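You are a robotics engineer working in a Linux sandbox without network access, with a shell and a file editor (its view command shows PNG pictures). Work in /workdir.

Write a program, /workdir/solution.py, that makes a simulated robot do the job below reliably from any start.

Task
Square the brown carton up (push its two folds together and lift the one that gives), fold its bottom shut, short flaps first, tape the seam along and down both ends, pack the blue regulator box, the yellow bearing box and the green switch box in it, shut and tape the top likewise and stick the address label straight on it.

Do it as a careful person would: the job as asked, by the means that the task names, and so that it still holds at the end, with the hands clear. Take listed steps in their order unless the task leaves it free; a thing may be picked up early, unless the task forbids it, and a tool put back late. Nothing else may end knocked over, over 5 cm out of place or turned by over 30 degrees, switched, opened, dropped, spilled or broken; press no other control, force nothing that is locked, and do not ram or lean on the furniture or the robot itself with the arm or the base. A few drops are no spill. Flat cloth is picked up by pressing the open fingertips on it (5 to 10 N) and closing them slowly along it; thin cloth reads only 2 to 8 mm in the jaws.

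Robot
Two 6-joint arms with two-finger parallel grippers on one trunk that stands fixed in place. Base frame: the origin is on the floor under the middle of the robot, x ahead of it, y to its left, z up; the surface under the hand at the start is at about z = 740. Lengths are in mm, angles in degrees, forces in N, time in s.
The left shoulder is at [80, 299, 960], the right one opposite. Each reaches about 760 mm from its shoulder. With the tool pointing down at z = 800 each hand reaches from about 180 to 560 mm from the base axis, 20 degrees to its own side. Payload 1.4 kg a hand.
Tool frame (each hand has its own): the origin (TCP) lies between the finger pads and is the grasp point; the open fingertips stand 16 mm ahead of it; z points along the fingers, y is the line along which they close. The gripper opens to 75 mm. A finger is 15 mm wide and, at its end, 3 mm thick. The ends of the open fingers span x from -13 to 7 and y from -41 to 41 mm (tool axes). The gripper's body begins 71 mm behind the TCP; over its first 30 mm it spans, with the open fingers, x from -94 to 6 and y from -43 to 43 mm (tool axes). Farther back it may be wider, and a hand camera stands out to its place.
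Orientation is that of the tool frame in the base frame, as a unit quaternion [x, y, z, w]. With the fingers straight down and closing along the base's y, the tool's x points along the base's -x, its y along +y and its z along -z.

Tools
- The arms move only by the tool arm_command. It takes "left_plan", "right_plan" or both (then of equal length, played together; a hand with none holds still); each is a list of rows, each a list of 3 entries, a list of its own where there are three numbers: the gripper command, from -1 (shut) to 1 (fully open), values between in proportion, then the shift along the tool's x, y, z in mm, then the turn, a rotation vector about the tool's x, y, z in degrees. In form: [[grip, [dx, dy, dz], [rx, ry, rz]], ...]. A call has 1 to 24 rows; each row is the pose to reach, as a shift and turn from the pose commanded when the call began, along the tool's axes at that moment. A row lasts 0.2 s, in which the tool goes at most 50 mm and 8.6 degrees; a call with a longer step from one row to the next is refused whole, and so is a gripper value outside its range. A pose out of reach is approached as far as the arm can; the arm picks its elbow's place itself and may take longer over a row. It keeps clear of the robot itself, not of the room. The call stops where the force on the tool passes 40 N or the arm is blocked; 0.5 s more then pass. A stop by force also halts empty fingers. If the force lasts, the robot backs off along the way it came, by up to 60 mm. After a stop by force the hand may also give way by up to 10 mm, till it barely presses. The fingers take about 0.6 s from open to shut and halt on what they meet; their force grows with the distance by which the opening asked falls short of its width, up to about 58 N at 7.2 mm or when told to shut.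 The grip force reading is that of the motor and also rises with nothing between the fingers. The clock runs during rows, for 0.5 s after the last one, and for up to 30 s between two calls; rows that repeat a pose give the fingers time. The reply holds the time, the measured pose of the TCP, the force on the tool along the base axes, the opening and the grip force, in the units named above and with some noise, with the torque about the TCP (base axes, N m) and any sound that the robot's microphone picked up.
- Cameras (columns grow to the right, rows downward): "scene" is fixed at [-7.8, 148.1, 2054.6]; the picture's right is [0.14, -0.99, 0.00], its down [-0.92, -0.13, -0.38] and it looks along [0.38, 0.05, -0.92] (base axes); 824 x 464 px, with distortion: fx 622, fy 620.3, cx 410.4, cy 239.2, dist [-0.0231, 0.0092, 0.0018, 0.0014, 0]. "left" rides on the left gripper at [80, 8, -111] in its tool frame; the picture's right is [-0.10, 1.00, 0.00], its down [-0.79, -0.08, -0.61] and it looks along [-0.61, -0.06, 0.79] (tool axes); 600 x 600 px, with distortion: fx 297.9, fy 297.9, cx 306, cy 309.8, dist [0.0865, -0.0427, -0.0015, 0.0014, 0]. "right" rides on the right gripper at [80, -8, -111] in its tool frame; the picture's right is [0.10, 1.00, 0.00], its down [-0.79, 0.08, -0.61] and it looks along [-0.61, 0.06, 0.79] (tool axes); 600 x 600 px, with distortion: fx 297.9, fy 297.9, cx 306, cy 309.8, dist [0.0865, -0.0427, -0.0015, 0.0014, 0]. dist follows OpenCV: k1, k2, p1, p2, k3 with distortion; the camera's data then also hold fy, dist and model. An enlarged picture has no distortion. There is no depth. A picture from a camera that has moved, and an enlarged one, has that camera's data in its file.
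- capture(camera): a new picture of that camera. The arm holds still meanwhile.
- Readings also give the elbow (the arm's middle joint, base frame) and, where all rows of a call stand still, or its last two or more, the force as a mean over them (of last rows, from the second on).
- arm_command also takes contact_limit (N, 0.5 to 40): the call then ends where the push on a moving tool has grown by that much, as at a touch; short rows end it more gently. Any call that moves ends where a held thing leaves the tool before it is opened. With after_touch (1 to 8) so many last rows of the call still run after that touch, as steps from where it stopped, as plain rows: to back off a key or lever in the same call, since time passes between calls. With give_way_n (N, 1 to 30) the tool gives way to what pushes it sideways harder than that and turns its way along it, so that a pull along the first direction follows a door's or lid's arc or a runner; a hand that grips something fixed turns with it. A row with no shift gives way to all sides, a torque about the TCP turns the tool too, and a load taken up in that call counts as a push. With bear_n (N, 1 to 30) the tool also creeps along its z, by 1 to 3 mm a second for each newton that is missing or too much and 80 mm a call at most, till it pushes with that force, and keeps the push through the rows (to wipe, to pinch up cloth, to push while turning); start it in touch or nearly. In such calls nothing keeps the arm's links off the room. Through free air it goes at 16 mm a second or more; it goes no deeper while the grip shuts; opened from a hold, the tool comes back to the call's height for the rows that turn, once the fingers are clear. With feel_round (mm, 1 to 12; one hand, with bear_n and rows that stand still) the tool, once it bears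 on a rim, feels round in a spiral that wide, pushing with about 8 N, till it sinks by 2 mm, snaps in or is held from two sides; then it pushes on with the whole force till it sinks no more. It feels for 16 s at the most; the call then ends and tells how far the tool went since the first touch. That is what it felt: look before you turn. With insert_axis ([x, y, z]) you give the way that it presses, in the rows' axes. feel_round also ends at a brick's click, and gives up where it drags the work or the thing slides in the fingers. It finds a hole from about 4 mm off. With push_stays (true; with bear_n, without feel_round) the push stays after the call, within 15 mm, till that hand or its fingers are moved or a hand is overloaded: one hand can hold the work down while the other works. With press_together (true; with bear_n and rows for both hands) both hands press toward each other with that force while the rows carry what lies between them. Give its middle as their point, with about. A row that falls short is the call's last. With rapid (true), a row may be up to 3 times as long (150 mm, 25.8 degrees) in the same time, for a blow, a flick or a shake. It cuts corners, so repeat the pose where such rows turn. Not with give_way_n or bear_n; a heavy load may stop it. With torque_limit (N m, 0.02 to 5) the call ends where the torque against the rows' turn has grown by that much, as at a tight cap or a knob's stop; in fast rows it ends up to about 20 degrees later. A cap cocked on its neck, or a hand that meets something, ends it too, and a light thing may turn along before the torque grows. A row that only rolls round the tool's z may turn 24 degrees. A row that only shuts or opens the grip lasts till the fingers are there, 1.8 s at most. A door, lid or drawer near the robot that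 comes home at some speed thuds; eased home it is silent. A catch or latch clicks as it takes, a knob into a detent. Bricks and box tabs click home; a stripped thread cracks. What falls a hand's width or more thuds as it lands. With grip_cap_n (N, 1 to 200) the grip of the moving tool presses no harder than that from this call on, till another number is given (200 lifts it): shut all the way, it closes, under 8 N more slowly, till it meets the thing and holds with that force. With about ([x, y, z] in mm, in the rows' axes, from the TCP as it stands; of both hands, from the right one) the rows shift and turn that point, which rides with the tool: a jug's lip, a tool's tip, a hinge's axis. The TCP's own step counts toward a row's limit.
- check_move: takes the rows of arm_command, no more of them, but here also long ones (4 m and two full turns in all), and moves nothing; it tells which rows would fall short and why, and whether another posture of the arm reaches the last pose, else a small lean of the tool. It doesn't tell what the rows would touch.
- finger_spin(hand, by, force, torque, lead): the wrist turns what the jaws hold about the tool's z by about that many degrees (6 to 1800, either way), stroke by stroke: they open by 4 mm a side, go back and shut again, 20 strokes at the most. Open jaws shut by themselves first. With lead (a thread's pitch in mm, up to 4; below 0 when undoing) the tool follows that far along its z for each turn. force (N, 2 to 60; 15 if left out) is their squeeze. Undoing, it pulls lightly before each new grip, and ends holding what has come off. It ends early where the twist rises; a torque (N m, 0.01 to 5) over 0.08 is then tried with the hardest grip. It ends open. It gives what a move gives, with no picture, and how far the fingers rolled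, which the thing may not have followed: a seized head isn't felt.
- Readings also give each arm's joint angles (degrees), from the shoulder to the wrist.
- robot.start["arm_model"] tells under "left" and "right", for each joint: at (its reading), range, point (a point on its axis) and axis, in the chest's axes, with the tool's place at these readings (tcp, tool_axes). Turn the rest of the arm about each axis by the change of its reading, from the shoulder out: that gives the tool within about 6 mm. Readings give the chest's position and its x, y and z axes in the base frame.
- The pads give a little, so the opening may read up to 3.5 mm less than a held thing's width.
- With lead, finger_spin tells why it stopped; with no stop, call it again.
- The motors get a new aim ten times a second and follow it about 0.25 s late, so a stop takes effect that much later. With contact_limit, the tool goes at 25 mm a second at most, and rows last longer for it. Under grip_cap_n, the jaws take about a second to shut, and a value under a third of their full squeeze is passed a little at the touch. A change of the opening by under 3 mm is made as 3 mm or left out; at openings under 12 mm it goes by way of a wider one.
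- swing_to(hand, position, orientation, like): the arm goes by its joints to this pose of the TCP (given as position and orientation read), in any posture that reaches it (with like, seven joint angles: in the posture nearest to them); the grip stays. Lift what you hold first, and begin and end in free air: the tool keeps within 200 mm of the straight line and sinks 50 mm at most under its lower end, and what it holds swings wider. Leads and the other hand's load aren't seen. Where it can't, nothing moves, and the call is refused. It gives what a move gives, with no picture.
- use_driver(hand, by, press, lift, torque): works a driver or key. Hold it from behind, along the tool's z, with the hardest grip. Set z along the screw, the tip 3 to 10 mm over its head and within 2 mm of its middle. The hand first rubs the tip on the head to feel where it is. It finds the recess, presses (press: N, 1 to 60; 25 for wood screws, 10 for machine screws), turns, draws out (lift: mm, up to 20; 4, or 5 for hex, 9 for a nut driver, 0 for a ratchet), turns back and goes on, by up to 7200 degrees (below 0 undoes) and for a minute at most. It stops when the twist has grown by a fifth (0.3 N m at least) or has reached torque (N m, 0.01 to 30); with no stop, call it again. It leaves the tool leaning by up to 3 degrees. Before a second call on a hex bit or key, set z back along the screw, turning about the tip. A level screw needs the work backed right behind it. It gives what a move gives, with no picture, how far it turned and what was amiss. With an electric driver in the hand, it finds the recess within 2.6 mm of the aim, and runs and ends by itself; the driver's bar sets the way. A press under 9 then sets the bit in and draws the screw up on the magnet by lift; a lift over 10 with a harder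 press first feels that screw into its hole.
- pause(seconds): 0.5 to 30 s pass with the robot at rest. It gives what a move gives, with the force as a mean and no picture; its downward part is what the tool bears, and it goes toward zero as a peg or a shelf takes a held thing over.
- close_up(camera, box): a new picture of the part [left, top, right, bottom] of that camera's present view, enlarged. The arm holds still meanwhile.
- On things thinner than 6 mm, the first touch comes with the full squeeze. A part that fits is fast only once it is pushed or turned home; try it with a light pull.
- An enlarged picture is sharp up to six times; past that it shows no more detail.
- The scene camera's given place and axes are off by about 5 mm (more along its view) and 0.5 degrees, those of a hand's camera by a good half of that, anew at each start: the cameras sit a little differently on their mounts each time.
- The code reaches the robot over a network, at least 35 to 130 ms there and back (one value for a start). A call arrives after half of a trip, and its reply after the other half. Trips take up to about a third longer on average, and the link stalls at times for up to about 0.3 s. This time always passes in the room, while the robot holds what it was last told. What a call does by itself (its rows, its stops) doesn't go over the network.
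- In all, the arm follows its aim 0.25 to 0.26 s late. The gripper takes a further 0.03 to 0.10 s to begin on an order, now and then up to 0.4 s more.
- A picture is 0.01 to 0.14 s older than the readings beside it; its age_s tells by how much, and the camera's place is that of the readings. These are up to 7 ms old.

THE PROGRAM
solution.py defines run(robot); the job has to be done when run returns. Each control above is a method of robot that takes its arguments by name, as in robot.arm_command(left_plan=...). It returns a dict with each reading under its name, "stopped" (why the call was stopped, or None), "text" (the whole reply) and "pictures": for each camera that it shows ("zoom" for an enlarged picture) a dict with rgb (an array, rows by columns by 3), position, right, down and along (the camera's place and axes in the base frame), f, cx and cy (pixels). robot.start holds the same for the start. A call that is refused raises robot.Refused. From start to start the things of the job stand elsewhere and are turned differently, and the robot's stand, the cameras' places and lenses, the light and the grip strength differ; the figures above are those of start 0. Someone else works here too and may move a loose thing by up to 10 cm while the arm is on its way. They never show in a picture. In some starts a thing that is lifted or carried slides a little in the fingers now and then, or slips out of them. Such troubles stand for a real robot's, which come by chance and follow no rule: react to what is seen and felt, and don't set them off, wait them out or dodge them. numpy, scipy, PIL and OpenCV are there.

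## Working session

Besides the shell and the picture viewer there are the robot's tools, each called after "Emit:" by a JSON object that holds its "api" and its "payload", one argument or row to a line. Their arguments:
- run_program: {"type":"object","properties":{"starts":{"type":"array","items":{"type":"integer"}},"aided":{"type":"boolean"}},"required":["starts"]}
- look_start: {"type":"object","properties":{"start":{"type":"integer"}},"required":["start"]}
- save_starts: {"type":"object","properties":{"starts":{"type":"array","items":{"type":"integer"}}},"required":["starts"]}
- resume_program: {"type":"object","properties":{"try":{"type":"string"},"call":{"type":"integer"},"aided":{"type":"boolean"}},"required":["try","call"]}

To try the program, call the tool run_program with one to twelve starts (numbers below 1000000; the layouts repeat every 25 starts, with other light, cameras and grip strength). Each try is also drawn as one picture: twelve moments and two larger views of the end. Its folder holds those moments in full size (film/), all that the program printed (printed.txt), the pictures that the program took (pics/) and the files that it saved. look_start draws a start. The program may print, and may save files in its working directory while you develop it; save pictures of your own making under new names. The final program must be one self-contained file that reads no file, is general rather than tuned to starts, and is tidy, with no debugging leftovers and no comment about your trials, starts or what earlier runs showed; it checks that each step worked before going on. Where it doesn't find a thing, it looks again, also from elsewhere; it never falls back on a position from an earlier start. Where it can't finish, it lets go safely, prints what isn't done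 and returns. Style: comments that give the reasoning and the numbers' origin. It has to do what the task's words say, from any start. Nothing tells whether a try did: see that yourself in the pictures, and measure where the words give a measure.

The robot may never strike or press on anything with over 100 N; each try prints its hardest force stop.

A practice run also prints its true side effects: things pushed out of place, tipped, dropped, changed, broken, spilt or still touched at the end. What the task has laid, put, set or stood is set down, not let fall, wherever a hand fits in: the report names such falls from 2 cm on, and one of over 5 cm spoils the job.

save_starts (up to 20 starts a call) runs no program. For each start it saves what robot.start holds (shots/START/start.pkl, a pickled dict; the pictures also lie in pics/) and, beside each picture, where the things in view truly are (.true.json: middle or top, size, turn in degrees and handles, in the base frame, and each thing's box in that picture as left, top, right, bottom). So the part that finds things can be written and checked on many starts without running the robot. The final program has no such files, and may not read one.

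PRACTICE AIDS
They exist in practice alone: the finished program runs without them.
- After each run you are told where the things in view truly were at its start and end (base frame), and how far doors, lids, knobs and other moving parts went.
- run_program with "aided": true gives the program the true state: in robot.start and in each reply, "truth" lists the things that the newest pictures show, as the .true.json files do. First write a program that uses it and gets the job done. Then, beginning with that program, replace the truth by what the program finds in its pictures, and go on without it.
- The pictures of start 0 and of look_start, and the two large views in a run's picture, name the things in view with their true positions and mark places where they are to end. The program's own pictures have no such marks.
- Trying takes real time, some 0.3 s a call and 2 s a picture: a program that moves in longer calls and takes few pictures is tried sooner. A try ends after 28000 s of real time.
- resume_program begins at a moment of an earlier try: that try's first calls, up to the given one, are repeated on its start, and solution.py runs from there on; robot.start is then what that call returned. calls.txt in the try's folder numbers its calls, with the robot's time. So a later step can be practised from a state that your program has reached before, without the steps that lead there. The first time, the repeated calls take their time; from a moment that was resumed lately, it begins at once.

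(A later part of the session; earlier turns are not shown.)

```bash
cd /workdir; cat dev/kin.py; cat dev/lab.py
```

```text
import numpy as np
from scipy.spatial.transform import Rotation as Rot
def unit(v):
    v=np.asarray(v,float); return v/np.linalg.norm(v)
def rot(axis,deg): return Rot.from_rotvec(unit(axis)*np.radians(deg)).as_matrix()
def rv(R): return np.degrees(Rot.from_matrix(R).as_rotvec())
def pose(p=(0,0,0),R=None):
    T=np.eye(4); T[:3,3]=p
    if R is not None: T[:3,:3]=R
    return T
def inv(T):
    return pose(-T[:3,:3].T@T[:3,3],T[:3,:3].T)
def at(T,p): return np.asarray(p,float)@T[:3,:3].T+T[:3,3]
def frame(z,x=None,y=None):
    z=unit(z)
    if x is None: x=np.cross(y,z)
    x=unit(np.asarray(x,float)-np.dot(x,z)*z)
    return np.column_stack([x,np.cross(z,x),z])
X,Y,Z=np.eye(3)
DOWN=frame(-Z,-X)
def blend(A,B,t):
    return pose(A[:3,3]*(1-t)+B[:3,3]*t, Rot.from_rotvec(np.radians(rv(B[:3,:3]@A[:3,:3].T))*t).as_matrix()@A[:3,:3])
L1,L2,OFF,L3,TZ,TX=264.0,252.2,13.76,74.0,166.0,44.3
LO=np.array([-148,-88,2,-88,2,-118.]); HI=np.array([173,118,175,88,178,118.])
def base(side): return np.array([60.,300 if side=='left' else -300,960])
def fk(side,q,pts=False):
    """q: six joint readings"""
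    s=-1 if side=='left' else 1
    Rz=rot(Z,s*q[0]); u=Rz[:,0]
    d=lambda a: u*np.sin(np.radians(a))+Z*np.cos(np.radians(a))
    S=base(side)+20*u; E=S+L1*d(q[1]); P=E+L2*d(q[1]+q[2]-OFF); a=q[1]+q[2]+q[3]; W=P+L3*d(a)
    R=Rz@rot(Y,a)@rot(X,-s*-1*(q[4]-90))@rot(Z,s*q[5])
    T=pose(W+R@[TX,0,TZ],R)
    return (T,S,E,P,W) if pts else T
def ik(side,T):
    s=-1 if side=='left' else 1
    R=T[:3,:3]; W=T[:3,3]-R@[TX,0,TZ]-base(side)
    az=np.degrees(np.arctan2(W[1],W[0])); Rz=rot(Z,az); Rl=Rz.T@R; z=Rl[:,2]
    a=np.degrees(np.arctan2(z[0],z[2])); a=(a+30)%360-30
    b=-np.degrees(np.arcsin(np.clip(z[1],-1,1)))
    M=(rot(Y,a)@rot(X,b)).T@Rl; c=np.degrees(np.arctan2(M[1,0],M[0,0]))
    r=np.hypot(W[0],W[1])-20-L3*np.sin(np.radians(a)); h=W[2]-L3*np.cos(np.radians(a))
    D=np.hypot(r,h); ce=(D*D-L1*L1-L2*L2)/(2*L1*L2)
    if abs(ce)>1: return None
    e=np.arccos(ce); q2=np.degrees(np.arctan2(r,h)-np.arctan2(L2*np.sin(e),L1+L2*np.cos(e))); q4=np.degrees(e)+OFF
    return np.array([s*az,q2,q4,a-q2-q4,90+s*b,s*c])
def margin(side,T):
    q=ik(side,T)
    if q is None: return -99.
    return float(min((q-LO).min(),(HI-q).min(),q[2]-OFF-10))
def jac(side,q):
    """6x6, per radian; rows: TCP velocity (m), angular velocity"""
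    T=fk(side,q); J=np.zeros((6,6))
    for i in range(6):
        d=np.zeros(6); d[i]=.01; U=fk(side,q+d)
        J[:3,i]=(U[:3,3]-T[:3,3])/1000/np.radians(.01); J[3:,i]=rv(U[:3,:3]@T[:3,:3].T)/.01
    return J
STIFF=np.array([80,80,80,10,10,10.])
def loaded(side,T,*loads):
    """command that brings the tool to T under the outer loads (point, force)"""
    q=ik(side,T)
    if q is None: return T
    w=np.zeros(6)
    for p,f in loads: w+=np.r_[f,np.cross((np.asarray(p)-T[:3,3])/1000,f)]
    return fk(side,q-np.degrees(jac(side,q).T@w/STIFF))
"""dev harness for experiments"""
import pickle,os,copy,glob,cv2,re
from kin import *
np.set_printoptions(precision=1,suppress=True,linewidth=160)
SIDES=('left','right')
def project(cam,P):
    d=np.asarray(P,float)-cam['position']; z=d@cam['along']; x=d@cam['right']/z; y=d@cam['down']/z
    if 'dist' in cam:
        k1,k2,p1,p2,k3=cam['dist']; r2=x*x+y*y; k=1+r2*(k1+r2*(k2+r2*k3))
        x,y=x*k+2*p1*x*y+p2*(r2+2*x*x),y*k+p1*(r2+2*y*y)+2*p2*x*y
    return np.stack([cam['f']*x+cam['cx'],cam.get('fy',cam['f'])*y+cam['cy']],-1)
def ray(cam,uv):
    uv=np.asarray(uv,float); K=np.array([[cam['f'],0,cam['cx']],[0,cam.get('fy',cam['f']),cam['cy']],[0,0,1.]])
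    n=cv2.undistortPoints(uv.reshape(-1,1,2),K,np.asarray(cam.get('dist',np.zeros(5)),float)).reshape(uv.shape)
    return n[...,:1]*cam['right']+n[...,1:]*cam['down']+cam['along']
def on_plane(cam,uv,z):
    d=ray(cam,uv); return cam['position']+d*((z-cam['position'][2])/d[...,2:])
class Lab:
    def __init__(s,robot,resume=False):
        s.robot=robot; s.r=robot.start; s.n=0; s.v={}; s.log=open('log.txt','w',buffering=1); s.states={}; s.hist=[]
        if 'arm_model' in robot.start and robot.start['t']==0:
            s.cmd={k:s.read(k) for k in SIDES}; s.grip={k:1. for k in SIDES}
            s.scene={k:v for k,v in robot.start['pictures']['scene'].items() if k!='rgb'}; s.T={}
        else:
            key=(robot.start['t'],)
            for f in sorted(glob.glob('/workdir/runs/*/states.pkl'),reverse=True):
                st=pickle.load(open(f,'rb'))
                c=[v for v in st.values() if abs(v['t']-key[0])<.06 and all(np.linalg.norm(np.array(v['pos'][k])-robot.start[k+'_position'])<1 for k in SIDES)]
                if c: break
            c=c[-1]; s.cmd,s.grip,s.scene,s.T,s.v,s.n=c['cmd'],c['grip'],c['scene'],c['T'],c['v'],c['n']
            s.p('resumed from',f,s.n)
        s.note(robot.start)
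    def check(s,ok):
        if not ok: raise RuntimeError('abort')
    def p(s,*a): print(*a,file=s.log)
    def note(s,r):
        for t in r.get('truth') or []: s.T[t['name'].replace('brown carton ','')]=t
    def read(s,k): return pose(s.r[k+'_position'],Rot.from_quat(s.r[k+'_orientation']).as_matrix())
    def force(s,k): return np.array(s.r.get(k+'_mean force',s.r[k+'_ft_force']))
    def q(s,k): return np.delete(s.r[k+'_joint angles'],2)
    def call(s,name,**kw):
        r=getattr(s.robot,name)(**kw); s.n+=1; s.note(r)
        if 'left_position' in r: s.r=r
        s.hist.append((s.n,name,kw,{k:v for k,v in r.items() if k!='pictures'},copy.deepcopy(s.cmd)))
        return r
    def mark(s,name=''):
        s.call('pause',seconds=.5)
        s.states[s.n]=copy.deepcopy(dict(t=s.r['t'],pos={k:s.r[k+'_position'] for k in SIDES},cmd=s.cmd,grip=s.grip,scene=s.scene,T=s.T,v=s.v,n=s.n))
        pickle.dump(s.states,open('states.pkl','wb')); pickle.dump(s.hist,open('hist.pkl','wb')); s.p('MARK',name,'call',s.n,'t',s.r['t'])
    def rows(s,paths,grips=None,**kw):
        """paths: side -> list of poses (one per row)"""
        n=max(len(p) for p in paths.values()); grips=grips or {}
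        for i0 in range(0,n,24):
            i1=min(n,i0+24); plan={}; start=copy.deepcopy(s.cmd); seg={}
            for k,P in paths.items():
                P=list(P)+[P[-1]]*(n-len(P)); seg[k]=P[i0:i1]; g=grips.get(k,s.grip[k]); g=list(np.broadcast_to(g,(n,)))[i0:i1]
                D=[inv(s.cmd[k])@T for T in seg[k]]
                plan[k+'_plan']=[[float(gi),[round(float(v),2) for v in d[:3,3]],[round(float(v),3) for v in rv(d[:3,:3])]] for gi,d in zip(g,D)]
                s.grip[k]=g[-1]
            r=s.call('arm_command',**plan,**kw)
            extra=[l for l in r['text'].split('\n') if not re.match(r'(left|right)_|t:|chest|stops so far|(left|right) joints allow',l)]
            if extra: s.p('   !!',s.n,' / '.join(extra)[:400])
            loose=r['stopped'] or any('out of reach' in l for l in extra) or 'bear_n' in kw or 'give_way_n' in kw
            for k in paths:
                s.cmd[k]=seg[k][-1]
                if loose:
                    s.v['adrift'+k]=1
                    P=[start[k]]+seg[k]; M=s.read(k)
                    if max(np.abs(p-P[0]).max() for p in P)<1e-6 and 'bear_n' not in kw: continue
                    c=[blend(a,b,t) for a,b in zip(P,P[1:]) for t in np.linspace(0,1,11)]
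                    e=[np.linalg.norm(T[:3,3]-M[:3,3])+3*np.linalg.norm(rv(T[:3,:3]@M[:3,:3].T)) for T in c]
                    s.cmd[k]=c[int(np.argmin(e))] if min(e)<20 and 'bear_n' not in kw else M
            if loose and (r['stopped'] or 'out of reach' in r['text']): return r['stopped'] or 'reach'
    def go(s,left=None,right=None,v=150,w=35,gl=None,gr=None,hold=0,**kw):
        """left/right: pose or list of poses, passed together"""
        way={k:([P] if isinstance(P,np.ndarray) else list(P)) for k,P in (('left',left),('right',right)) if P is not None}
        m=max(len(p) for p in way.values()); paths={k:[] for k in way}; cur=dict(s.cmd)
        for j in range(m):
            nxt={k:P[min(j,len(P)-1)] for k,P in way.items()}
            n=int(np.ceil(max(max(np.linalg.norm(nxt[k][:3,3]-cur[k][:3,3])/(v*.2),np.linalg.norm(rv(nxt[k][:3,:3]@cur[k][:3,:3].T))/(w*.2),1e-3) for k in way)))
            for k in way: paths[k]+=[blend(cur[k],nxt[k],(i+1)/n) for i in range(n)]
            cur.update(nxt)
        for k in way:
            paths[k]+=[paths[k][-1]]*hold
            mg=[margin(k,T) for T in paths[k]]
            if min(mg)<0: i=int(np.argmin(mg)); s.p('   margin',k,round(min(mg)),paths[k][i][:3,3],ik(k,paths[k][i])); s.check(min(mg)>-2)
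        return s.rows(paths,{k:g for k,g in (('left',gl),('right',gr)) if g is not None},**kw)
    def jgo(s,left=None,right=None,w=35,**kw):
        """joint-space way"""
        way={k:P for k,P in (('left',left),('right',right)) if P is not None}
        a={k:ik(k,s.cmd[k]) for k in way}; b={k:ik(k,way[k]) for k in way}
        n=max(int(np.abs(a[k]-b[k]).max()/5)+1 for k in way)
        r=s.go(**{k:[fk(k,a[k]+(b[k]-a[k])*(i+1)/n) for i in range(n-1)]+[way[k]] for k in way},v=220,w=40,**kw)
        for k in way:
            if s.v.pop('adrift'+k,0): s.call('swing_to',hand=k,position=way[k][:3,3].tolist(),orientation=Rot.from_matrix(way[k][:3,:3]).as_quat().tolist(),like=s.r[k+'_joint angles']); s.cmd[k]=way[k]
        return r
    def fingers(s,gl=None,gr=None,n=4,**kw):
        return s.rows({k:[s.cmd[k]]*n for k,g in (('left',gl),('right',gr)) if g is not None},{k:g for k,g in (('left',gl),('right',gr)) if g is not None},**kw)
    def shift(s,k,d,R=None):
        return pose(s.cmd[k][:3,3]+d,s.cmd[k][:3,:3] if R is None else R@s.cmd[k][:3,:3])
    def show(s,tag='',sides=SIDES):
        s.p(f'{s.n} {tag}:',' | '.join(f"{k[0]} p{s.read(k)[:3,3]} e{s.read(k)[:3,3]-s.cmd[k][:3,3]} r{rv(s.read(k)[:3,:3]@s.cmd[k][:3,:3].T)} F{s.force(k)} o{s.r[k+'_opening']}" for k in sides))
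    def carton(s,tag=''):
        ins=s.T.get('inside',{}); cur={t['name'].replace('brown carton ','') for t in s.r.get('truth',[])}
        s.p('     carton',tag,ins.get('top'),ins.get('yaw'),' '.join(f"{''.join(w[0] for w in k.split())}={t['now']:.0f}{'' if k in cur else '?'}" for k,t in sorted(s.T.items(),key=lambda kt:kt[0].split()[::-1]) if 'now' in t))
    def snap(s,name,camera='scene',centre=None,size=500,box=None):
        if centre is not None:
            cam=s.scene; c=project(cam,centre); h=size/2*cam['f']/((np.array(centre)-cam['position'])@cam['along'])
            box=[c[0]-h*824/464,c[1]-h,c[0]+h*824/464,c[1]+h]; box=[int(np.clip(b,0,m)) for b,m in zip(box,(824,464,824,464))]
        r=s.call('close_up',camera=camera,box=box) if box else s.call('capture',camera=camera)
        p=list(r['pictures'].values())[0]; cv2.imwrite(f's{s.n:03d}_{name}.png',p['rgb'][...,::-1])
        pickle.dump(dict(cam={k:v for k,v in p.items() if k!='rgb'},r={k:v for k,v in s.r.items() if k!='pictures'},truth=r.get('truth')),open(f's{s.n:03d}_{name}.pkl','wb'))
        return p
def tip(p,R,d=(-3,0,16)):
    return pose(np.asarray(p,float)-R@d,R)
ROLLER=np.array([141.5,-50.5,0])
def gunpose(p,t,lam):
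    l=np.radians(lam); gx=-(np.sin(l)*t+np.cos(l)*Z); R=frame(np.cross(Z,t),gx)
    return pose(p-R@ROLLER,R)
def grasp(flip,x=-60,z=0,al=0): return pose((x,-17,z),rot(Y,-al)@frame(-Z,X if flip else -X))
def settle(s,side,T,n=2,**kw):
    s.go(**{side:T},**kw)
    for i in range(n):
        M=s.read(side); s.go(**{side:pose(s.cmd[side][:3,3]+T[:3,3]-M[:3,3],T[:3,:3]@M[:3,:3].T@s.cmd[side][:3,:3])})
def camT(side):
    s=1 if side=='left' else -1
    al=unit([-.61,-.06*s,.79]); return pose([80,8*s,-111],frame(al,[-.10*s,1,0]))
def look(side,eye,target,zmin=775,pref=None):
    """tool pose with the camera at eye looking at target; best margin, TCP above zmin"""
    best=None
    for roll in range(0,360,10):
        R=frame(np.array(target,float)-eye,np.cross(np.array(target,float)-eye,Z)+1e-6*X)@rot(Z,roll)
        T=pose(eye,R)@inv(camT(side)); m=min(margin(side,T),15)
        if at(T,[[0,41,16],[0,-41,16],[-94,0,-68]])[:,2].min()<zmin: continue
        m-=abs((roll-(180 if pref is None else pref)+180)%360-180)*.02
        if best is None or m>best[0]: best=(m,T,roll)
    return best[1]
```

```bash
cd /workdir; wc dev/steps.py; sed -n 1,330p dev/steps.py
```

```text
  515  1841 35252 dev/steps.py
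from lab import *
TZ0=740.; FWD=rot(Y,-20)@DOWN
def sind(a): return np.sin(np.radians(a))
def cosd(a): return np.cos(np.radians(a))
def press(side,T,f,d=(-3,0,16)): return loaded(side,T,(at(T,d),-np.asarray(f,float)))
def held(G,H,*loads): return loaded('right',G@H,(at(G,(20,0,0)),-4.7*Z),*loads)
def park_gun(s):
    g=s.T['red tape gun']; G=pose(g['centre'],rot(Z,g['yaw'])); s.v['gun0']=G; H=grasp(0,-58,-3); up=pose((0,0,60))
    s.go(right=up@G@H,gr=0.2); settle(s,'right',G@H,1); s.fingers(gr=-1)
    G2=pose((430,-470,769),rot(Z,-90))
    s.go(right=[held(pose((0,0,30))@G,H),held(pose((0,0,30))@G2,H),held(G2,H),G2@H],v=120); s.fingers(gr=0.2); s.go(right=up@up@G2@H)
    s.v['park']=G2
def flat_pose(s):
    t=s.T['inside']; R=rot(Z,t['yaw']+90); return pose(np.r_[t['top'][:2],TZ0]+R@[45,0,0],R)
def drag(s,F,F2):
    pts={'left':(0,35,11),'right':(0,-170,14)}; Rs={'left':rot(X,-15)@DOWN,'right':rot(X,15)@DOWN}
    def P(F,dz,f): return {k:press(k,tip(at(F,pts[k])+dz*Z,F[:3,:3]@Rs[k]),-f*Z) for k in SIDES}
    s.go(**P(F,70,0),gl=-1,gr=-1); s.go(**P(F,0,5),v=70); s.show('on')
    s.go(**P(F2,0,5),v=60,w=15); s.show('dragged'); s.go(**P(F2,70,0))
def vpose(F,th,de,g=15):
    """right hand astride the right fold at wall angle th, pointing de below level"""
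    r=np.array([-120-170*cosd(th),2+170*sind(th)+(8 if th<10 else 0)*(1-th/10)]); n=np.array([sind(de),cosd(de)]); m=np.array([-sind(th),-cosd(th)]); t=3
    A=[[0,1],m if th>de else -n]; b=[r[1]+t-g*n[1],(t+m@r+g*m@n) if th>de else (t-n@r-g)]
    c=np.linalg.solve(A,b); return F@tip((0,c[0],c[1]),rot(X,90-de)@FWD)
def peek(s,tag,sides=('right',)):
    s.show(tag,sides); s.call('capture',camera='scene'); s.carton()
def square(s,F):
    Rf=F[:3,:3]
    L=lambda a=45,dy=0,dz=0: F@tip((0,127+dy,dz),rot(X,-a)@DOWN)
    Lp=lambda P,a=45: press('left',L(a),Rf@(-.7*P*Y-6*Z))
    R=lambda dy,dz,a=8: F@tip((0,-290+dy,dz+2),rot(X,a)@FWD)
    s.go(left=[L(dz=70),L(dz=18)],right=[R(-22,70),R(-22,18)],gr=-1,gl=-1); s.go(left=L(dz=-16),right=R(-22,-6),v=30)
    s.go(right=[R(-22,-2),R(12,-2)],v=30)
    def lifted(h,P):
        d=unit([0,410,-h]); return dict(right=press('right',R(410*(1-d[1])+2,h),Rf@(P*d),d=(-3,0,10)),left=Lp(P))
    s.go(**lifted(40,5),v=40); s.go(**lifted(80,6),v=40)
    for P in (10,13,16,20):
        s.go(**lifted(80,P),v=30); peek(s,f'P{P}')
        if s.T['left wall']['now']>10: break
    def arc(th,P):
        c=np.array([0,170*(1-cosd(th)),170*sind(th)]); d=unit([0,410-c[1],-c[2]])
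        return press('right',R(c[1]+2,c[2]-np.interp(th,[30,80],[0,14]),np.interp(th,[30,80],[8,-8])),Rf@(P*d),d=(-3,0,10))
    for ths in ([40,55],[70,85],[95,105]):
        s.go(right=[arc(t,5) for t in ths],left=Lp(4,50),v=50); peek(s,f'{ths[-1]}')
    s.go(right=[arc(t,0) for t in (90,75,60,45,35)]+[R(-5,150)],v=80); peek(s,'rest')
    s.mark('opened')
def overfold(s,F,th0):
    Rf=F[:3,:3]
    def force(th): return np.interp(th,[0,30,60,90,130],[4,4,5,3,0])*Y-np.interp(th,[0,30,60,90,120,150],[0,1,3,6,4,3])*Z
    def V(th,f=1): return press('right',vpose(F,th,np.interp(th,[90,150],[64,77]),30),f*Rf@force(th))
    s.go(right=pose((0,-20,35))@V(th0,0),gr=0.6); s.go(right=[pose((0,-15,0))@V(th0,0),V(th0,0),V(th0+5,1)],v=50)
    s.go(right=[V(t) for t in np.linspace(th0+10,95,5)],v=50); peek(s,'V95')
    L=lambda a=45,dy=0,dz=0: F@tip((0,127+dy,dz),rot(X,-a)@DOWN)
    s.go(left=[L(50,25,10),L(30,130,130)])
    return V
def sq_hand(side,beta,psi):
    sg=1 if side=='right' else -1
    return rot(Y,psi)@frame([0,sg*sind(beta),-cosd(beta)],[0,sg*cosd(beta),sind(beta)])
def squeeze(K,psi,gap,f,beta=55,dz=0):
    out={}
    for k,sg in (('left',-1),('right',1)):
        T=pose((0,0,dz))@K@tip((0,-sg*(123.5+gap),0),sq_hand(k,beta,psi),(7,0,16))
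        out[k]=press(k,T,K[:3,1]*sg*f,(7,0,16))
    return out
def both(L): return {k:[d[k] for d in L] for k in SIDES}
def pinch(K,a,r=60,side='left'):
    d=K[:3,:3]@rot(Y,a)@-X
    return pose(at(K,(-51,0,86.5))+r*d,frame(-d,(1 if side=='left' else -1)*K[:3,1]))
def body(s,tag="",full=False):
    c={t['name'].replace('brown carton ',''):t for t in s.r.get('truth',[])}
    s.p('     body',tag,*[f"{k[:7]}{c[k]['centre']}{c[k].get('tilt','')}/{c[k].get('yaw','')}" for k in (("brown carton","back wall","left wall","right wall") if full else ("brown carton",)) if k in c],' '.join(f"{''.join(w[0] for w in k.split())}={t['now']:.0f}" for k,t in sorted(c.items(),key=lambda kt:kt[0].split()[::-1]) if 'now' in t))
def rolled(E,yaw,t,h=136):
    R=rot(Z,yaw)@rot(Y,t); return pose(np.asarray(E,float)-R@[h,0,-88],R)
def short_pose(S,side,a,r=62,beta=None,flat=-1):
    sg=1 if side=='right' else -1
    if beta is None: beta=np.interp(a,[0,90,135],[50,35,25])
    p=np.array([0,-sg*(121.5-r*sind(a)+3*cosd(a)),-4+r*cosd(a)+3*sind(a)])
    return S@tip(p,frame([0,sg*sind(beta),-cosd(beta)],flat*np.array([0,sg*cosd(beta),sind(beta)])),(-13*flat*-1*np.interp(a,[30,70],[1,0])+7*np.interp(a,[30,70],[0,1]),0,16))
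def short_pose(S,side,a,r=62):
    sg=1 if side=='right' else -1
    beta=np.interp(a,[0,90,135],[50,35,25]); pit=np.interp(a,[0,90],[-25,-5]) if side=='right' else 0
    p=np.array([0,-sg*(121.5-r*sind(a)+2*cosd(a)),-4+r*cosd(a)+2*sind(a)])
    return S@tip(p,rot(Y,pit)@frame([0,sg*sind(beta),-cosd(beta)],-np.array([0,sg*cosd(beta),sind(beta)])),(np.interp(a,[10,60],[-13,7]),0,16))
def eye(s,tag='',sides=SIDES):
    s.show(tag,sides); s.call('capture',camera='scene'); body(s)
def stand(s,K,c,yaw,off=35):
    y0=np.degrees(np.arctan2(K[1,0],K[0,0])); E0=at(K,(136,0,-88)); E1=np.r_[c,740]-88*rot(Z,yaw)@X; O=pose((off,0,0))
    R=pinch(K,25)[:3,:3]; T0=pose(at(K,(-136,0,86.5))+R@[0,0,15]+[0,0,8],R)@O
    s.go(left=[pose((330,200,1030),rot(Y,-30)@DOWN),pose((-35,0,15))@T0],gl=1); s.go(left=T0,v=60)
    s.go(left=pinch(rolled(E0,y0,5),20)@O,gl=-1,v=50,hold=3); s.show('shut',('left',))
    s.go(left=[pinch(rolled(E0+(E1-E0)*u+dz*Z,y0+(yaw-y0)*u*u,t),a)@O for u,dz,t,a in ((.1,0,20,18),(.35,5,35,15),(.6,12,45,10),(1,12,50,8))],v=80)
    s.go(left=[pinch(rolled(E1-dz*Z,yaw,t),a)@O for dz,t,a in ((5,50,8),(5,62,-2))],v=40); eye(s,'62',('left',))
    def caged(t,g):
        Kt=rolled(E1,yaw,t); R=pinch(rolled(E1,yaw,60),0)[:3,:3]
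        return pose(at(Kt,(-136,0,86.5))+R@[off,0,25]+g*rot(Z,yaw)@rot(Y,60)@-Z,R)
    s.go(left=caged(63,0),gl=0,hold=2); s.go(left=[caged(t,15) for t in (70,80,90)],v=50); eye(s,'90',('left',))
    s.go(left=caged(90,0),gl=1,hold=2); s.go(left=[s.cmd['left']@pose((0,0,-55)),pose((340,260,1030),rot(Y,-30)@DOWN)])
def standing(s):
    """frame of the top plane from the truth"""
    s.call('capture',camera='scene'); t=s.T['inside']; body(s)
    return pose(np.r_[t['top'][:2],t['top'][2]+6],rot(Z,t['yaw']+90))
def edge_pose(side,c,n,a,f=0,up=0,yaw=0,L=85):
    """c: crease centre, n: inward; closed finger's outer face on the flap's edge"""
    beta=min(80,160-a); e=lambda r: c+r*(sind(a)*n+cosd(a)*Z); u=-sind(beta+15)*n+cosd(beta+15)*Z
    w=np.interp(a,[45,85],[0,1]); p=(1-w)*(e(L)-22*u)+w*e(70)+(3+up)*Z
    z=sind(beta)*n-cosd(beta)*Z; x=np.cross(n,Z); x=x if x[0]<0 else -x
    return press(side,tip(p,rot(Z,yaw)@frame(z,x)),-f*Z)
def walls(s):
    s.call('capture',camera='scene'); body(s); T=s.T; out={}
    for k in SIDES:
        t=T[k+' bottom flap']; n=np.cross(t['axis'],Z); n[2]=0; out[k]=(np.array(t['pivot']),unit(n))
    for k in ('front','back'):
        t=T[k+' bottom flap']; n=np.cross(t['axis'],Z); n[2]=0; out[k]=(np.array(t['pivot']),unit(n))
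    return out
def flat_hand(n,beta,yaw=0):
    return rot(Z,yaw)@frame(sind(beta)*n-cosd(beta)*Z,-cosd(beta)*n-sind(beta)*Z)
def short_path(side,c,n,a,f=0,up=0,face=False,yaw=0,L=85):
    e=lambda r: c+r*(sind(a)*n+cosd(a)*Z)+(up+1.5)*Z
    if face:
        R=flat_hand(n,np.interp(a,[90,140],[55,32]),yaw); p=e(62); F=f*(cosd(a)*n-sind(a)*Z)*.5-f*.5*Z
    else:
        R=flat_hand(n,np.interp(a,[0,40,90],[78,78,65]),yaw); p=e(L)+np.interp(a,[0,90],[20,14])*R[:,2]; F=-f*Z
    return press(side,tip(p,R,(7,0,16)),F)
def fold_short(s,W,peak=140):
    sp=lambda a,f=0,up=0,face=False:{k:short_path(k,*W[k],a,f,up,face,yaw=(20 if k=='left' else -20)*(0 if face else np.interp(a,[30,90],[1,.3]))) for k in SIDES}
    s.jgo(**sp(0,0,40),gl=-1,gr=-1); s.go(**both([sp(0,0,-5),sp(0,4,0)]),v=30)
    s.go(**both([sp(a,4) for a in range(10,91,10)]),v=50); eye(s,'90')
    s.go(**both([sp(88,1,0,True)]+[sp(a,6,0,True) for a in np.linspace(90,peak,6)]),v=40); eye(s,'peak')
    s.call('pause',seconds=7); eye(s,'held')
    s.go(**both([sp(a,0,5,True) for a in np.linspace(peak,70,5)]+[sp(0,0,40)]),v=100); eye(s,'rest')
def near_path(side,c,n,a,f=0,up=0,yaw=0): return short_path(side,c,n,a,f,up,False,yaw,83)
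def far_path(side,c,n,a,f=0,up=0,yaw=0):
    R=flat_hand(-n,np.interp(a,[0,60],[55,45]),yaw); p=c+83*(sind(a)*n+cosd(a)*Z)+(up+1.5)*Z+np.interp(a,[0,90],[22,10])*R[:,2]
    return press(side,tip(p,R,(7,0,16)),-f*Z)
def ramp_pose(side,c,n,a,f=0,up=0,beta=None,pit=0,r=64,fh=0):
    """closed finger, sloping back toward the flap; tip on the flap's outer face"""
    if beta is None: beta=np.interp(a,[0,90,140],[0,32,25])
    R=flat_hand(n,beta); m=np.cross(n,Z); m=m if m[1]*0+m[0]>0 else -m
    R=rot(np.cross(Z,m),-pit)@R
    d=sind(a)*n+cosd(a)*Z; out=-cosd(a)*n+sind(a)*Z
    lean=max(0,40-beta-a); p=c+r*d+(1.5+(85-r)*np.tan(np.radians(lean)))*out+up*Z
    return press(side,tip(p,R,(np.interp(a+beta,[80,100],[-13,7]),0,16)),-f*Z+fh*n)
def fold_short(s,W,peak=140,a0=0):
    def sp(a,f=0,up=0): return {k:ramp_pose(k,*W[k],a,f,up,pit=np.interp(a,[0,90,140],[28,15,10]),fh=f*np.interp(a,[0,45,90,135],[0,.3,0,-.3])) for k in SIDES}
    s.jgo(**sp(a0,0,45),gl=-1,gr=-1); s.go(**both([sp(a0,0,0),sp(a0,3,0)]),v=30); eye(s,'on')
    for aa in ((15,30,45),(60,75,90),(105,120,130,peak)):
        if aa[-1]>a0: s.go(**both([sp(a,np.interp(a,[0,45,90,135],[3,6,8,9])) for a in aa if a>a0]),v=40); eye(s,f'{aa[-1]}')
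    for i in range(3): s.call('pause',seconds=3); eye(s,'held')
    s.snap('held',centre=s.v['S'][:3,3],size=450)
    s.go(**both([sp(a,0,3) for a in np.linspace(peak,70,5)]+[sp(45,0,40)]),v=100); eye(s,'rest'); s.call('pause',seconds=5); eye(s,'rest')
def face_pose(side,c,n,a,f=0,up=0,r=72,pit=None,beta=None,rad=0):
    if beta is None: beta=np.interp(a,[0,90,140],[45,38,30])
    if pit is None: pit=np.interp(a,[0,90,140],[25,15,10]) if side=='right' else 0
    R=flat_hand(n,beta); m=np.cross(n,Z); m=m if m[0]>0 else -m
    R=rot(np.cross(Z,m),-pit)@R
    d=sind(a)*n+cosd(a)*Z; out=-cosd(a)*n+sind(a)*Z
    return press(side,tip(c+r*d+1.5*out+up*Z,R,(np.interp(a+beta,[70,110],[-13,7]),0,16)),-f*out-rad*d)
def polar(s,k,c,n):
    p=at(s.read(k),(-3,0,16))-c; return np.array([np.hypot(p@n,p[2]),np.degrees(np.arctan2(p@n,p[2])),p@np.cross(n,Z)])
def fold_short(s,W,peak=150):
    def sp(a,f=0,up=0): return {k:face_pose(k,*W[k],a,f,up,rad=f*np.interp(a,[30,70],[.25,0])) for k in SIDES}
    s.jgo(**sp(-20),gl=-1,gr=-1)
    for aa in ((-5,15,30,45),(60,75,90),(105,120),(135,),(peak,)):
        s.go(**both([sp(a,max(0,np.interp(a,[0,45,90,135],[1,5,8,10]))) for a in aa]),v=40); eye(s,f'{aa[-1]}'); s.p('      ',*[polar(s,k,*W[k]) for k in SIDES])
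        if abs(s.T['left wall']['now']-90)>20: return
    s.snap('held',centre=s.v['S'][:3,3],size=450)
    for T in (3,10,30):
        s.call('pause',seconds=T); eye(s,f'held {T}')
        s.go(**both([sp(a,0,3) for a in np.linspace(peak,60,5)]),v=100); eye(s,'rest'); s.call('pause',seconds=3); eye(s,'rest')
        if T<30: s.go(**both([sp(a,np.interp(a,[70,135],[0,10])) for a in np.linspace(70,peak,5)]),v=60)
    s.go(**sp(45,0,40))
def sweep(side,c,n,a,f=1,up=0,yaw=0,L=85,k=.40,N=4):
    d=sind(a)*n+cosd(a)*Z; out=-cosd(a)*n+sind(a)*Z
    R=flat_hand(n,np.interp(a,[0,45,90,112,135],[78,72,60,50,36]),yaw); e=c+L*d+up*Z+1.5*out*min(1,a/45)
    return press(side,tip(e+np.interp(a,[0,90],[20,14])*R[:,2],R,(7,0,16)),f*(-k*np.radians(a)/.085*out-N*max(0,cosd(a))*d),(7,0,0))
def fold_short(s,W,peak=150):
    def sp(a,f=1,up=0): return {k:sweep(k,*W[k],a,f,up,(20 if k=='left' else -20)*np.interp(a,[30,90],[1,.3])) for k in SIDES}
    s.jgo(**sp(0,0,40),gl=-1,gr=-1); s.go(**both([sp(0,0,-5),sp(0)]),v=30)
    for aa in ((10,20,30,45),(60,75,90),(105,120),(135,),(peak,)):
        s.go(**both([sp(a) for a in aa]),v=50); eye(s,f'{aa[-1]}'); s.p('      ',*[polar(s,k,*W[k]) for k in SIDES])
        if abs(s.T['left wall']['now']-90)>20: return
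    s.snap('held',centre=s.v['S'][:3,3],size=450)
    for T in (3,10,30):
        s.call('pause',seconds=T); eye(s,f'held {T}')
        s.go(**both([sp(a,0,3) for a in np.linspace(peak,60,5)]),v=100); eye(s,'rest'); s.call('pause',seconds=3); eye(s,'rest')
        if T<30: s.go(**both([sp(a,np.interp(a,[70,135],[0,1])) for a in np.linspace(70,peak,5)]),v=60)
    s.go(**sp(45,0,40))
def hook(side,c,n,a,f=1,up=0,yaw=0,L=85,k=.55,N=4):
    d=sind(a)*n+cosd(a)*Z; out=-cosd(a)*n+sind(a)*Z
    R=flat_hand(-n,np.interp(a,[0,60],[55,45]),yaw); e=c+L*d+up*Z+1.5*out*min(1,a/45)
    return press(side,tip(e+np.interp(a,[0,90],[22,10])*R[:,2],R,(7,0,16)),f*(-k*np.radians(a)/.085*out-N*max(0,cosd(a))*d),(7,0,0))
def crease(a,k): return k*np.radians(min(a,11+.36*(a-11)))/.085
def edge_force(n,a,k):
    """vertical up to 90 deg, then square to the flap"""
    a=max(a,1)
    return -crease(a,k)/sind(a)*Z if a<=90 else crease(a,k)*(cosd(a)*n-sind(a)*Z)
def sweep(side,c,n,a,f=1,up=0,yaw=0,k=.72,back=False):
    e=c+85*(sind(a)*n+cosd(a)*Z)+up*Z+1.5*(-cosd(a)*n+sind(a)*Z)*min(1,a/45)
    R=flat_hand(-n,np.interp(a,[0,40,90],[68,62,52]),yaw) if back else flat_hand(n,np.interp(a,[0,45,90,112,135,150],[78,72,60,50,34,22]),yaw)
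    s0=np.interp(a,[0,90],[20,14])
    return press(side,tip(e+s0*R[:,2],R,(7,0,16)),f*edge_force(n,a,k),(7,0,16-s0))
def top(s,end='bottom'):
    """frame on the outer face of the shut flaps: y along the seam to the left"""
    s.call('capture',camera='scene'); body(s); T=s.T; a,b=[np.array(T[f'{k} {end} flap']['pivot']) for k in ('front','back')]
    y=np.array(T[f'front {end} flap']['axis'],float); y[2]=0; y=unit(y)*np.sign(y[1]); return pose((a+b)/2+1.5*Z,frame(Z,y=y))
def take_gun(s,H=None):
    g=s.T['red tape gun']; G=pose(g['centre'],rot(Z,g['yaw'])); H=grasp(1,-34,-5) if H is None else H
    s.jgo(right=pose((0,0,70))@G@H,gr=0.2); settle(s,'right',G@H,1); s.fingers(gr=-1); s.show('grip',['right'])
    s.go(right=held(pose((0,0,120))@G,H),v=100); s.v['H']=H
def gun_at(s,S,u,h,lam,f=(0,0),x=0,b=-3.5):
    """roller's axis at u along the seam, h above the top; f: force on the roller along the seam and up"""
    t=S[:3,1]; p=at(S,(x,u,h)); G=pose(p,rot(t,b))@gunpose(np.zeros(3),t,lam)
    return held(G,s.v['H'],(p,f[0]*t+f[1]*Z))
def roller(s,S):
    G=s.read('right')@inv(s.v['H']); L=inv(S)@G; return np.r_[at(L,ROLLER),np.degrees(np.arctan2(-L[1,0],-L[2,0])),np.degrees(np.arcsin(L[2,2])),np.degrees(np.arcsin(L[1,2]))]
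def holder(S,u,h,f=0,lean=15,fx=0,fy=0):
    R=S[:3,:3]@rot(X,-lean)@frame(-Z,-Y)
    return press('left',tip(at(S,(0,u,h)),R,(0,0,16)),S[:3,:3]@[fx,fy,-f],(0,0,16))
def jaw(mm): return mm/37.5-1
def holder(S,u,h,f=0,lean=15,fx=0,fy=0,x=0):
    R=S[:3,:3]@rot(X,-lean)@frame(-Z,Y)
    return press('left',tip(at(S,(x,u,h)),R,(0,0,16)),S[:3,:3]@[fx,fy,-f],(0,0,16))
def ltip(s,S): return at(inv(S)@s.read('left'),(0,0,16))
def drop_gun(s,G2=None):
    G2=s.v['park'] if G2 is None else G2; H=s.v['H']
    s.jgo(right=held(pose((0,0,110))@G2,H)); s.go(right=[held(pose((0,0,25))@G2,H)]); s.go(right=[held(G2,H),G2@H],v=60); s.fingers(gr=0.2); s.go(right=pose((0,0,100))@G2@H)
def ends(s,S):
    for k,sg in (('left',1),('right',-1)):
        s.jgo(**{k:look(k,at(S,(-30,sg*290,30)),at(S,(0,sg*123,-35)))},**{'g'+k[0]:1}); c=s.snap('end_'+k,k); p=project(c,at(S,(0,sg*123,-35)))
        s.snap('zoom_'+k,k,box=[int(p[0]-110),int(p[1]-110),int(p[0]+110),int(p[1]+110)])
def clamp(K,gap,f,psi=0,beta=55,dz=0):
    """K: frame on the axis between the two closed tips, y to the left"""
    out={}
    for k,sg in (('left',-1),('right',1)):
        T=pose((0,0,dz))@K@tip((0,-sg*(123.5+gap),0),sq_hand(k,beta,psi),(7,0,16))
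        out[k]=press(k,T,K[:3,1]*sg*f,(7,0,16))
    return out
def slide(s,K,K2):
    s.jgo(**clamp(K,35,0,dz=90),gl=-1,gr=-1); s.go(**clamp(K,25,0)); s.go(**both([clamp(K,0,0),clamp(K,0,3.5)]),v=50); s.show('clamped')
    s.go(**clamp(K2,0,3.5),v=80,w=20); s.show('slid'); s.go(**clamp(K2,25,0),v=80); s.go(**clamp(K2,35,0,dz=110))
def hold_shut(s,S):
    s.jgo(left=holder(S,80,90),gl=1); settle(s,'left',holder(S,80,65,x=4),1); s.go(left=holder(S,80,45,x=4),v=60); eye(s,'on',['left']); s.p(ltip(s,S))
    for h,f,o in ((30,4,70),(20,10,55),(8,16,36),(0,18,30)): s.go(left=holder(S,80,h,f,x=3),gl=jaw(o),v=60)
    eye(s,'shut',['left']); s.p(ltip(s,S))
def gun_true(s):
    s.call('capture',camera='scene'); g=s.T['red tape gun']; G=s.read('right')@inv(s.v['H']); d=np.array(g['centre'])-G[:3,3]; s.p('gun true-read',d); return d
def clamp(K,gap,f,psi=-35,beta=40,dz=0,fz=0):
    """K: frame on the axis between the two closed tips, y to the left"""
    out={}
    for k,sg in (('left',-1),('right',1)):
        d=(-3,3*sg,16); T=pose((0,0,dz))@K@tip((0,-sg*(123.5+gap),0),rot(Y,psi)@rot(X,sg*beta)@DOWN,d)
        out[k]=press(k,T,K[:3,1]*sg*f+fz*Z,d)
    return out
def holder(S,u,h,f=0,lean=None,fx=0,fy=0,x=0):
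    if lean is None: lean=np.interp(h,[0,90],[20,32])
    R=S[:3,:3]@rot(X,-lean)@frame(-Z,Y)
    return press('left',tip(at(S,(x,u,h)),R,(-5,0,16)),S[:3,:3]@[fx,fy,-f],(-5,0,16))
def clamp(K,gap,f,psi=None,beta=25,dz=0,fz=0,half=123.5):
    out={}; yaw=np.degrees(np.arctan2(K[1,0],K[0,0]))
    for k,sg in (('left',-1),('right',1)):
        p=np.interp(sg*yaw,[-50,0,50],[-8,-30,-50]) if psi is None else psi
        d=(-3,3*sg,16); T=pose((0,0,dz))@K@tip((0,-sg*(half+gap),0),rot(Y,p)@rot(X,sg*beta)@DOWN,d)
        out[k]=press(k,T,K[:3,1]*sg*f+fz*Z,d)
    return out
def slide(s,K,K2,half=123.5,f=3.5):
    c=lambda K,gap,f,dz=0: clamp(K,gap,f,dz=dz,half=half)
    s.jgo(**c(K,25,0,75),gl=-1,gr=-1); s.go(**c(K,20,0)); s.go(**both([c(K,0,0),c(K,0,f)]),v=50); s.show('clamped')
    s.go(**both([c(blend(K,K2,t),0,f) for t in np.linspace(0,1,10)[1:]]),v=100,w=30); s.show('slid'); s.go(**c(K2,20,0),v=80); s.go(**c(K2,25,0,75))
def gstep(s,S,tag,L,v=40,pic=False):
    s.go(right=[gun_at(s,S,*a) for a in L],v=v); s.show(tag,['right']); s.p('      roller',roller(s,S))
    if pic: s.snap(tag,centre=at(S,(0,0,-20)),size=360); body(s)
def fix_H(s):
    d=gun_true(s); s.v['H']=pose(-(s.read('right')@inv(s.v['H']))[:3,:3].T@d)@s.v['H']
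def stroke(s,S,end='bottom',F=4.5):
    step=lambda *a: gstep(s,S,*a)
    step('near',[(-160,-65,-12)],80)
    step('touch',[(-135,-65,-12),(-135,-65,-12,(-F,0))],30)
    step('up',[(-135,-15,-12,(-F,0))],40)
    step('over',[(-134,0,-10,(-F*.7,1)),(-125,10,-5,(-1,4)),(-105,11,0,(0,6)),(-30,11,5,(0,6))],40)
    s.go(left=[holder(S,80,0,0),holder(S,100,50,0)],v=60)
    s.jgo(left=pose((330,420,1000),rot(Z,20)@FWD)); S=top(s,end)
    step('end',[(105,11,5,(0,6))],60)
    step('edge',[(140,11,5,(0,3))],40)
    for f in (2,5,8): step('cut',[(142,-12,5,(0,f))],40)
    step('off',[(145,40,5),(0,70,0)],80,True)
def stroke(s,S,end='bottom',F=4.5,hold=True):
    step=lambda *a: gstep(s,S,*a)
    step('near',[(-160,-65,-12)],80)
    step('touch',[(-135,-65,-12),(-135,-65,-12,(-F,0))],30)
    step('up',[(-135,-5,-12,(-F,-1.5)),(-135,14,-12,(-F*.8,-1.5))],40)
    s.check(roller(s,S)[2]>2)
    step('over',[(-112,14,-8,(-1,0)),(-105,11,-5,(0,6)),(-30,11,5,(0,6))],40)
    s.check(roller(s,S)[1]>-60)
    s.go(left=[holder(S,80,0,0),holder(S,100,50,0)],v=60)
    s.jgo(left=pose((330,420,1000),rot(Z,20)@FWD)); S=top(s,end)
    step('end',[(105,11,5,(0,6))],60); s.mark('end')
    step('edge',[(140,11,5,(0,3))],40)
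    for f in (2,5,8): step('cut',[(142,-12,5,(0,f))],40)
    step('off',[(145,40,5),(0,70,0)],80,True)
def tiltinfo(s,tag):
    s.show(tag); s.call('capture',camera='scene'); c={t['name'].replace('brown carton ',''):t for t in s.r.get('truth',[])}
    s.p('      ',*[f"{k[:9]}{np.array(c[k]['centre'])}" for k in ('brown carton','back wall','left wall','left top flap','left bottom flap') if k in c],' '.join(f"{''.join(w[0] for w in k.split())}={t['now']:.0f}" for k,t in sorted(c.items()) if 'now' in t and 'top' in k))
def flip(s,S,f=5,beta=40):
    B=pose(np.r_[S[:2,3],740],S[:3,:3])
    def c(x,z,gap=0,f=f,w=0,psi=-35,dz=0): return clamp(B@pose((x,0,z)),gap,f,psi=psi,beta=beta,dz=dz,fz=w)
    s.jgo(**c(-62,105,30,0,dz=120),gl=-1,gr=-1); s.go(**c(-62,105,20,0))
    for k in SIDES: settle(s,k,c(-62,105,8,0)[k],1)
    s.go(**both([c(-62,105,0,0),c(-62,105)]),v=50); tiltinfo(s,'clamped')
    for x,z,w in ((-62,150,.5),(-62,185,.8),(-62,200,.9)):
        s.go(**c(x,z,w=w),v=60); tiltinfo(s,f'z{z}')
    s.snap('hang',centre=at(B,(0,0,100)),size=420)
    for x,z,w in ((-62,170,0),(-20,165,-.5),(20,150,-.5),(50,120,-.5),(62,83,0)):
        s.go(**c(x,z,w=w),v=60); tiltinfo(s,f'x{x}')
    s.snap('down',centre=at(B,(0,0,100)),size=420)
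    s.go(**c(62,83,25,0),v=80); s.go(**c(62,83,40,0,dz=130))
def sync(s,k,T=None):
    T=s.cmd[k] if T is None else T; t=s.r['t']
    r=s.call('swing_to',hand=k,position=T[:3,3].tolist(),orientation=Rot.from_matrix(T[:3,:3]).as_quat().tolist(),like=s.r[k+'_joint angles']); s.cmd[k]=T
    s.p('   sync',k,round(s.r['t']-t,1),r['stopped'],r['text'][:100].replace('\n',' / ')); s.show('synced',[k])
def flip(s,S,f=4.5,beta=40):
    B=pose(np.r_[S[:2,3],740],S[:3,:3])
    def c(x,z,gap=0,f=f,w=0,psi=-30,dz=0): return clamp(B@pose((x,0,z)),gap,f,psi=psi,beta=beta,dz=dz,fz=w)
    s.jgo(**c(-52,125,30,0,dz=100),gl=-1,gr=-1); s.go(**c(-52,125,15,0))
    s.go(**both([c(-52,125,0,0),c(-52,125)]),v=50); tiltinfo(s,'clamped')
    for x,z,w in ((-52,170,.5),(-40,188,.5),(10,185,.5),(40,165,.5),(35,140,0)):
        s.go(**c(x,z,w=w),v=60); tiltinfo(s,f'{x},{z}')
    s.go(**c(35,140,15,0),v=80); s.go(**c(1,97,15,0)); tiltinfo(s,'lying')
    s.go(**both([c(1,97,0,0),c(1,97)]),v=50); tiltinfo(s,'clamped')
    for x,z,w in ((1,122,.5),(10,137,.5),(45,132,.5),(55,115,.5),(40,97,0),(9,97,0)):
        s.go(**c(x,z,w=w),v=60); tiltinfo(s,f'{x},{z}')
```

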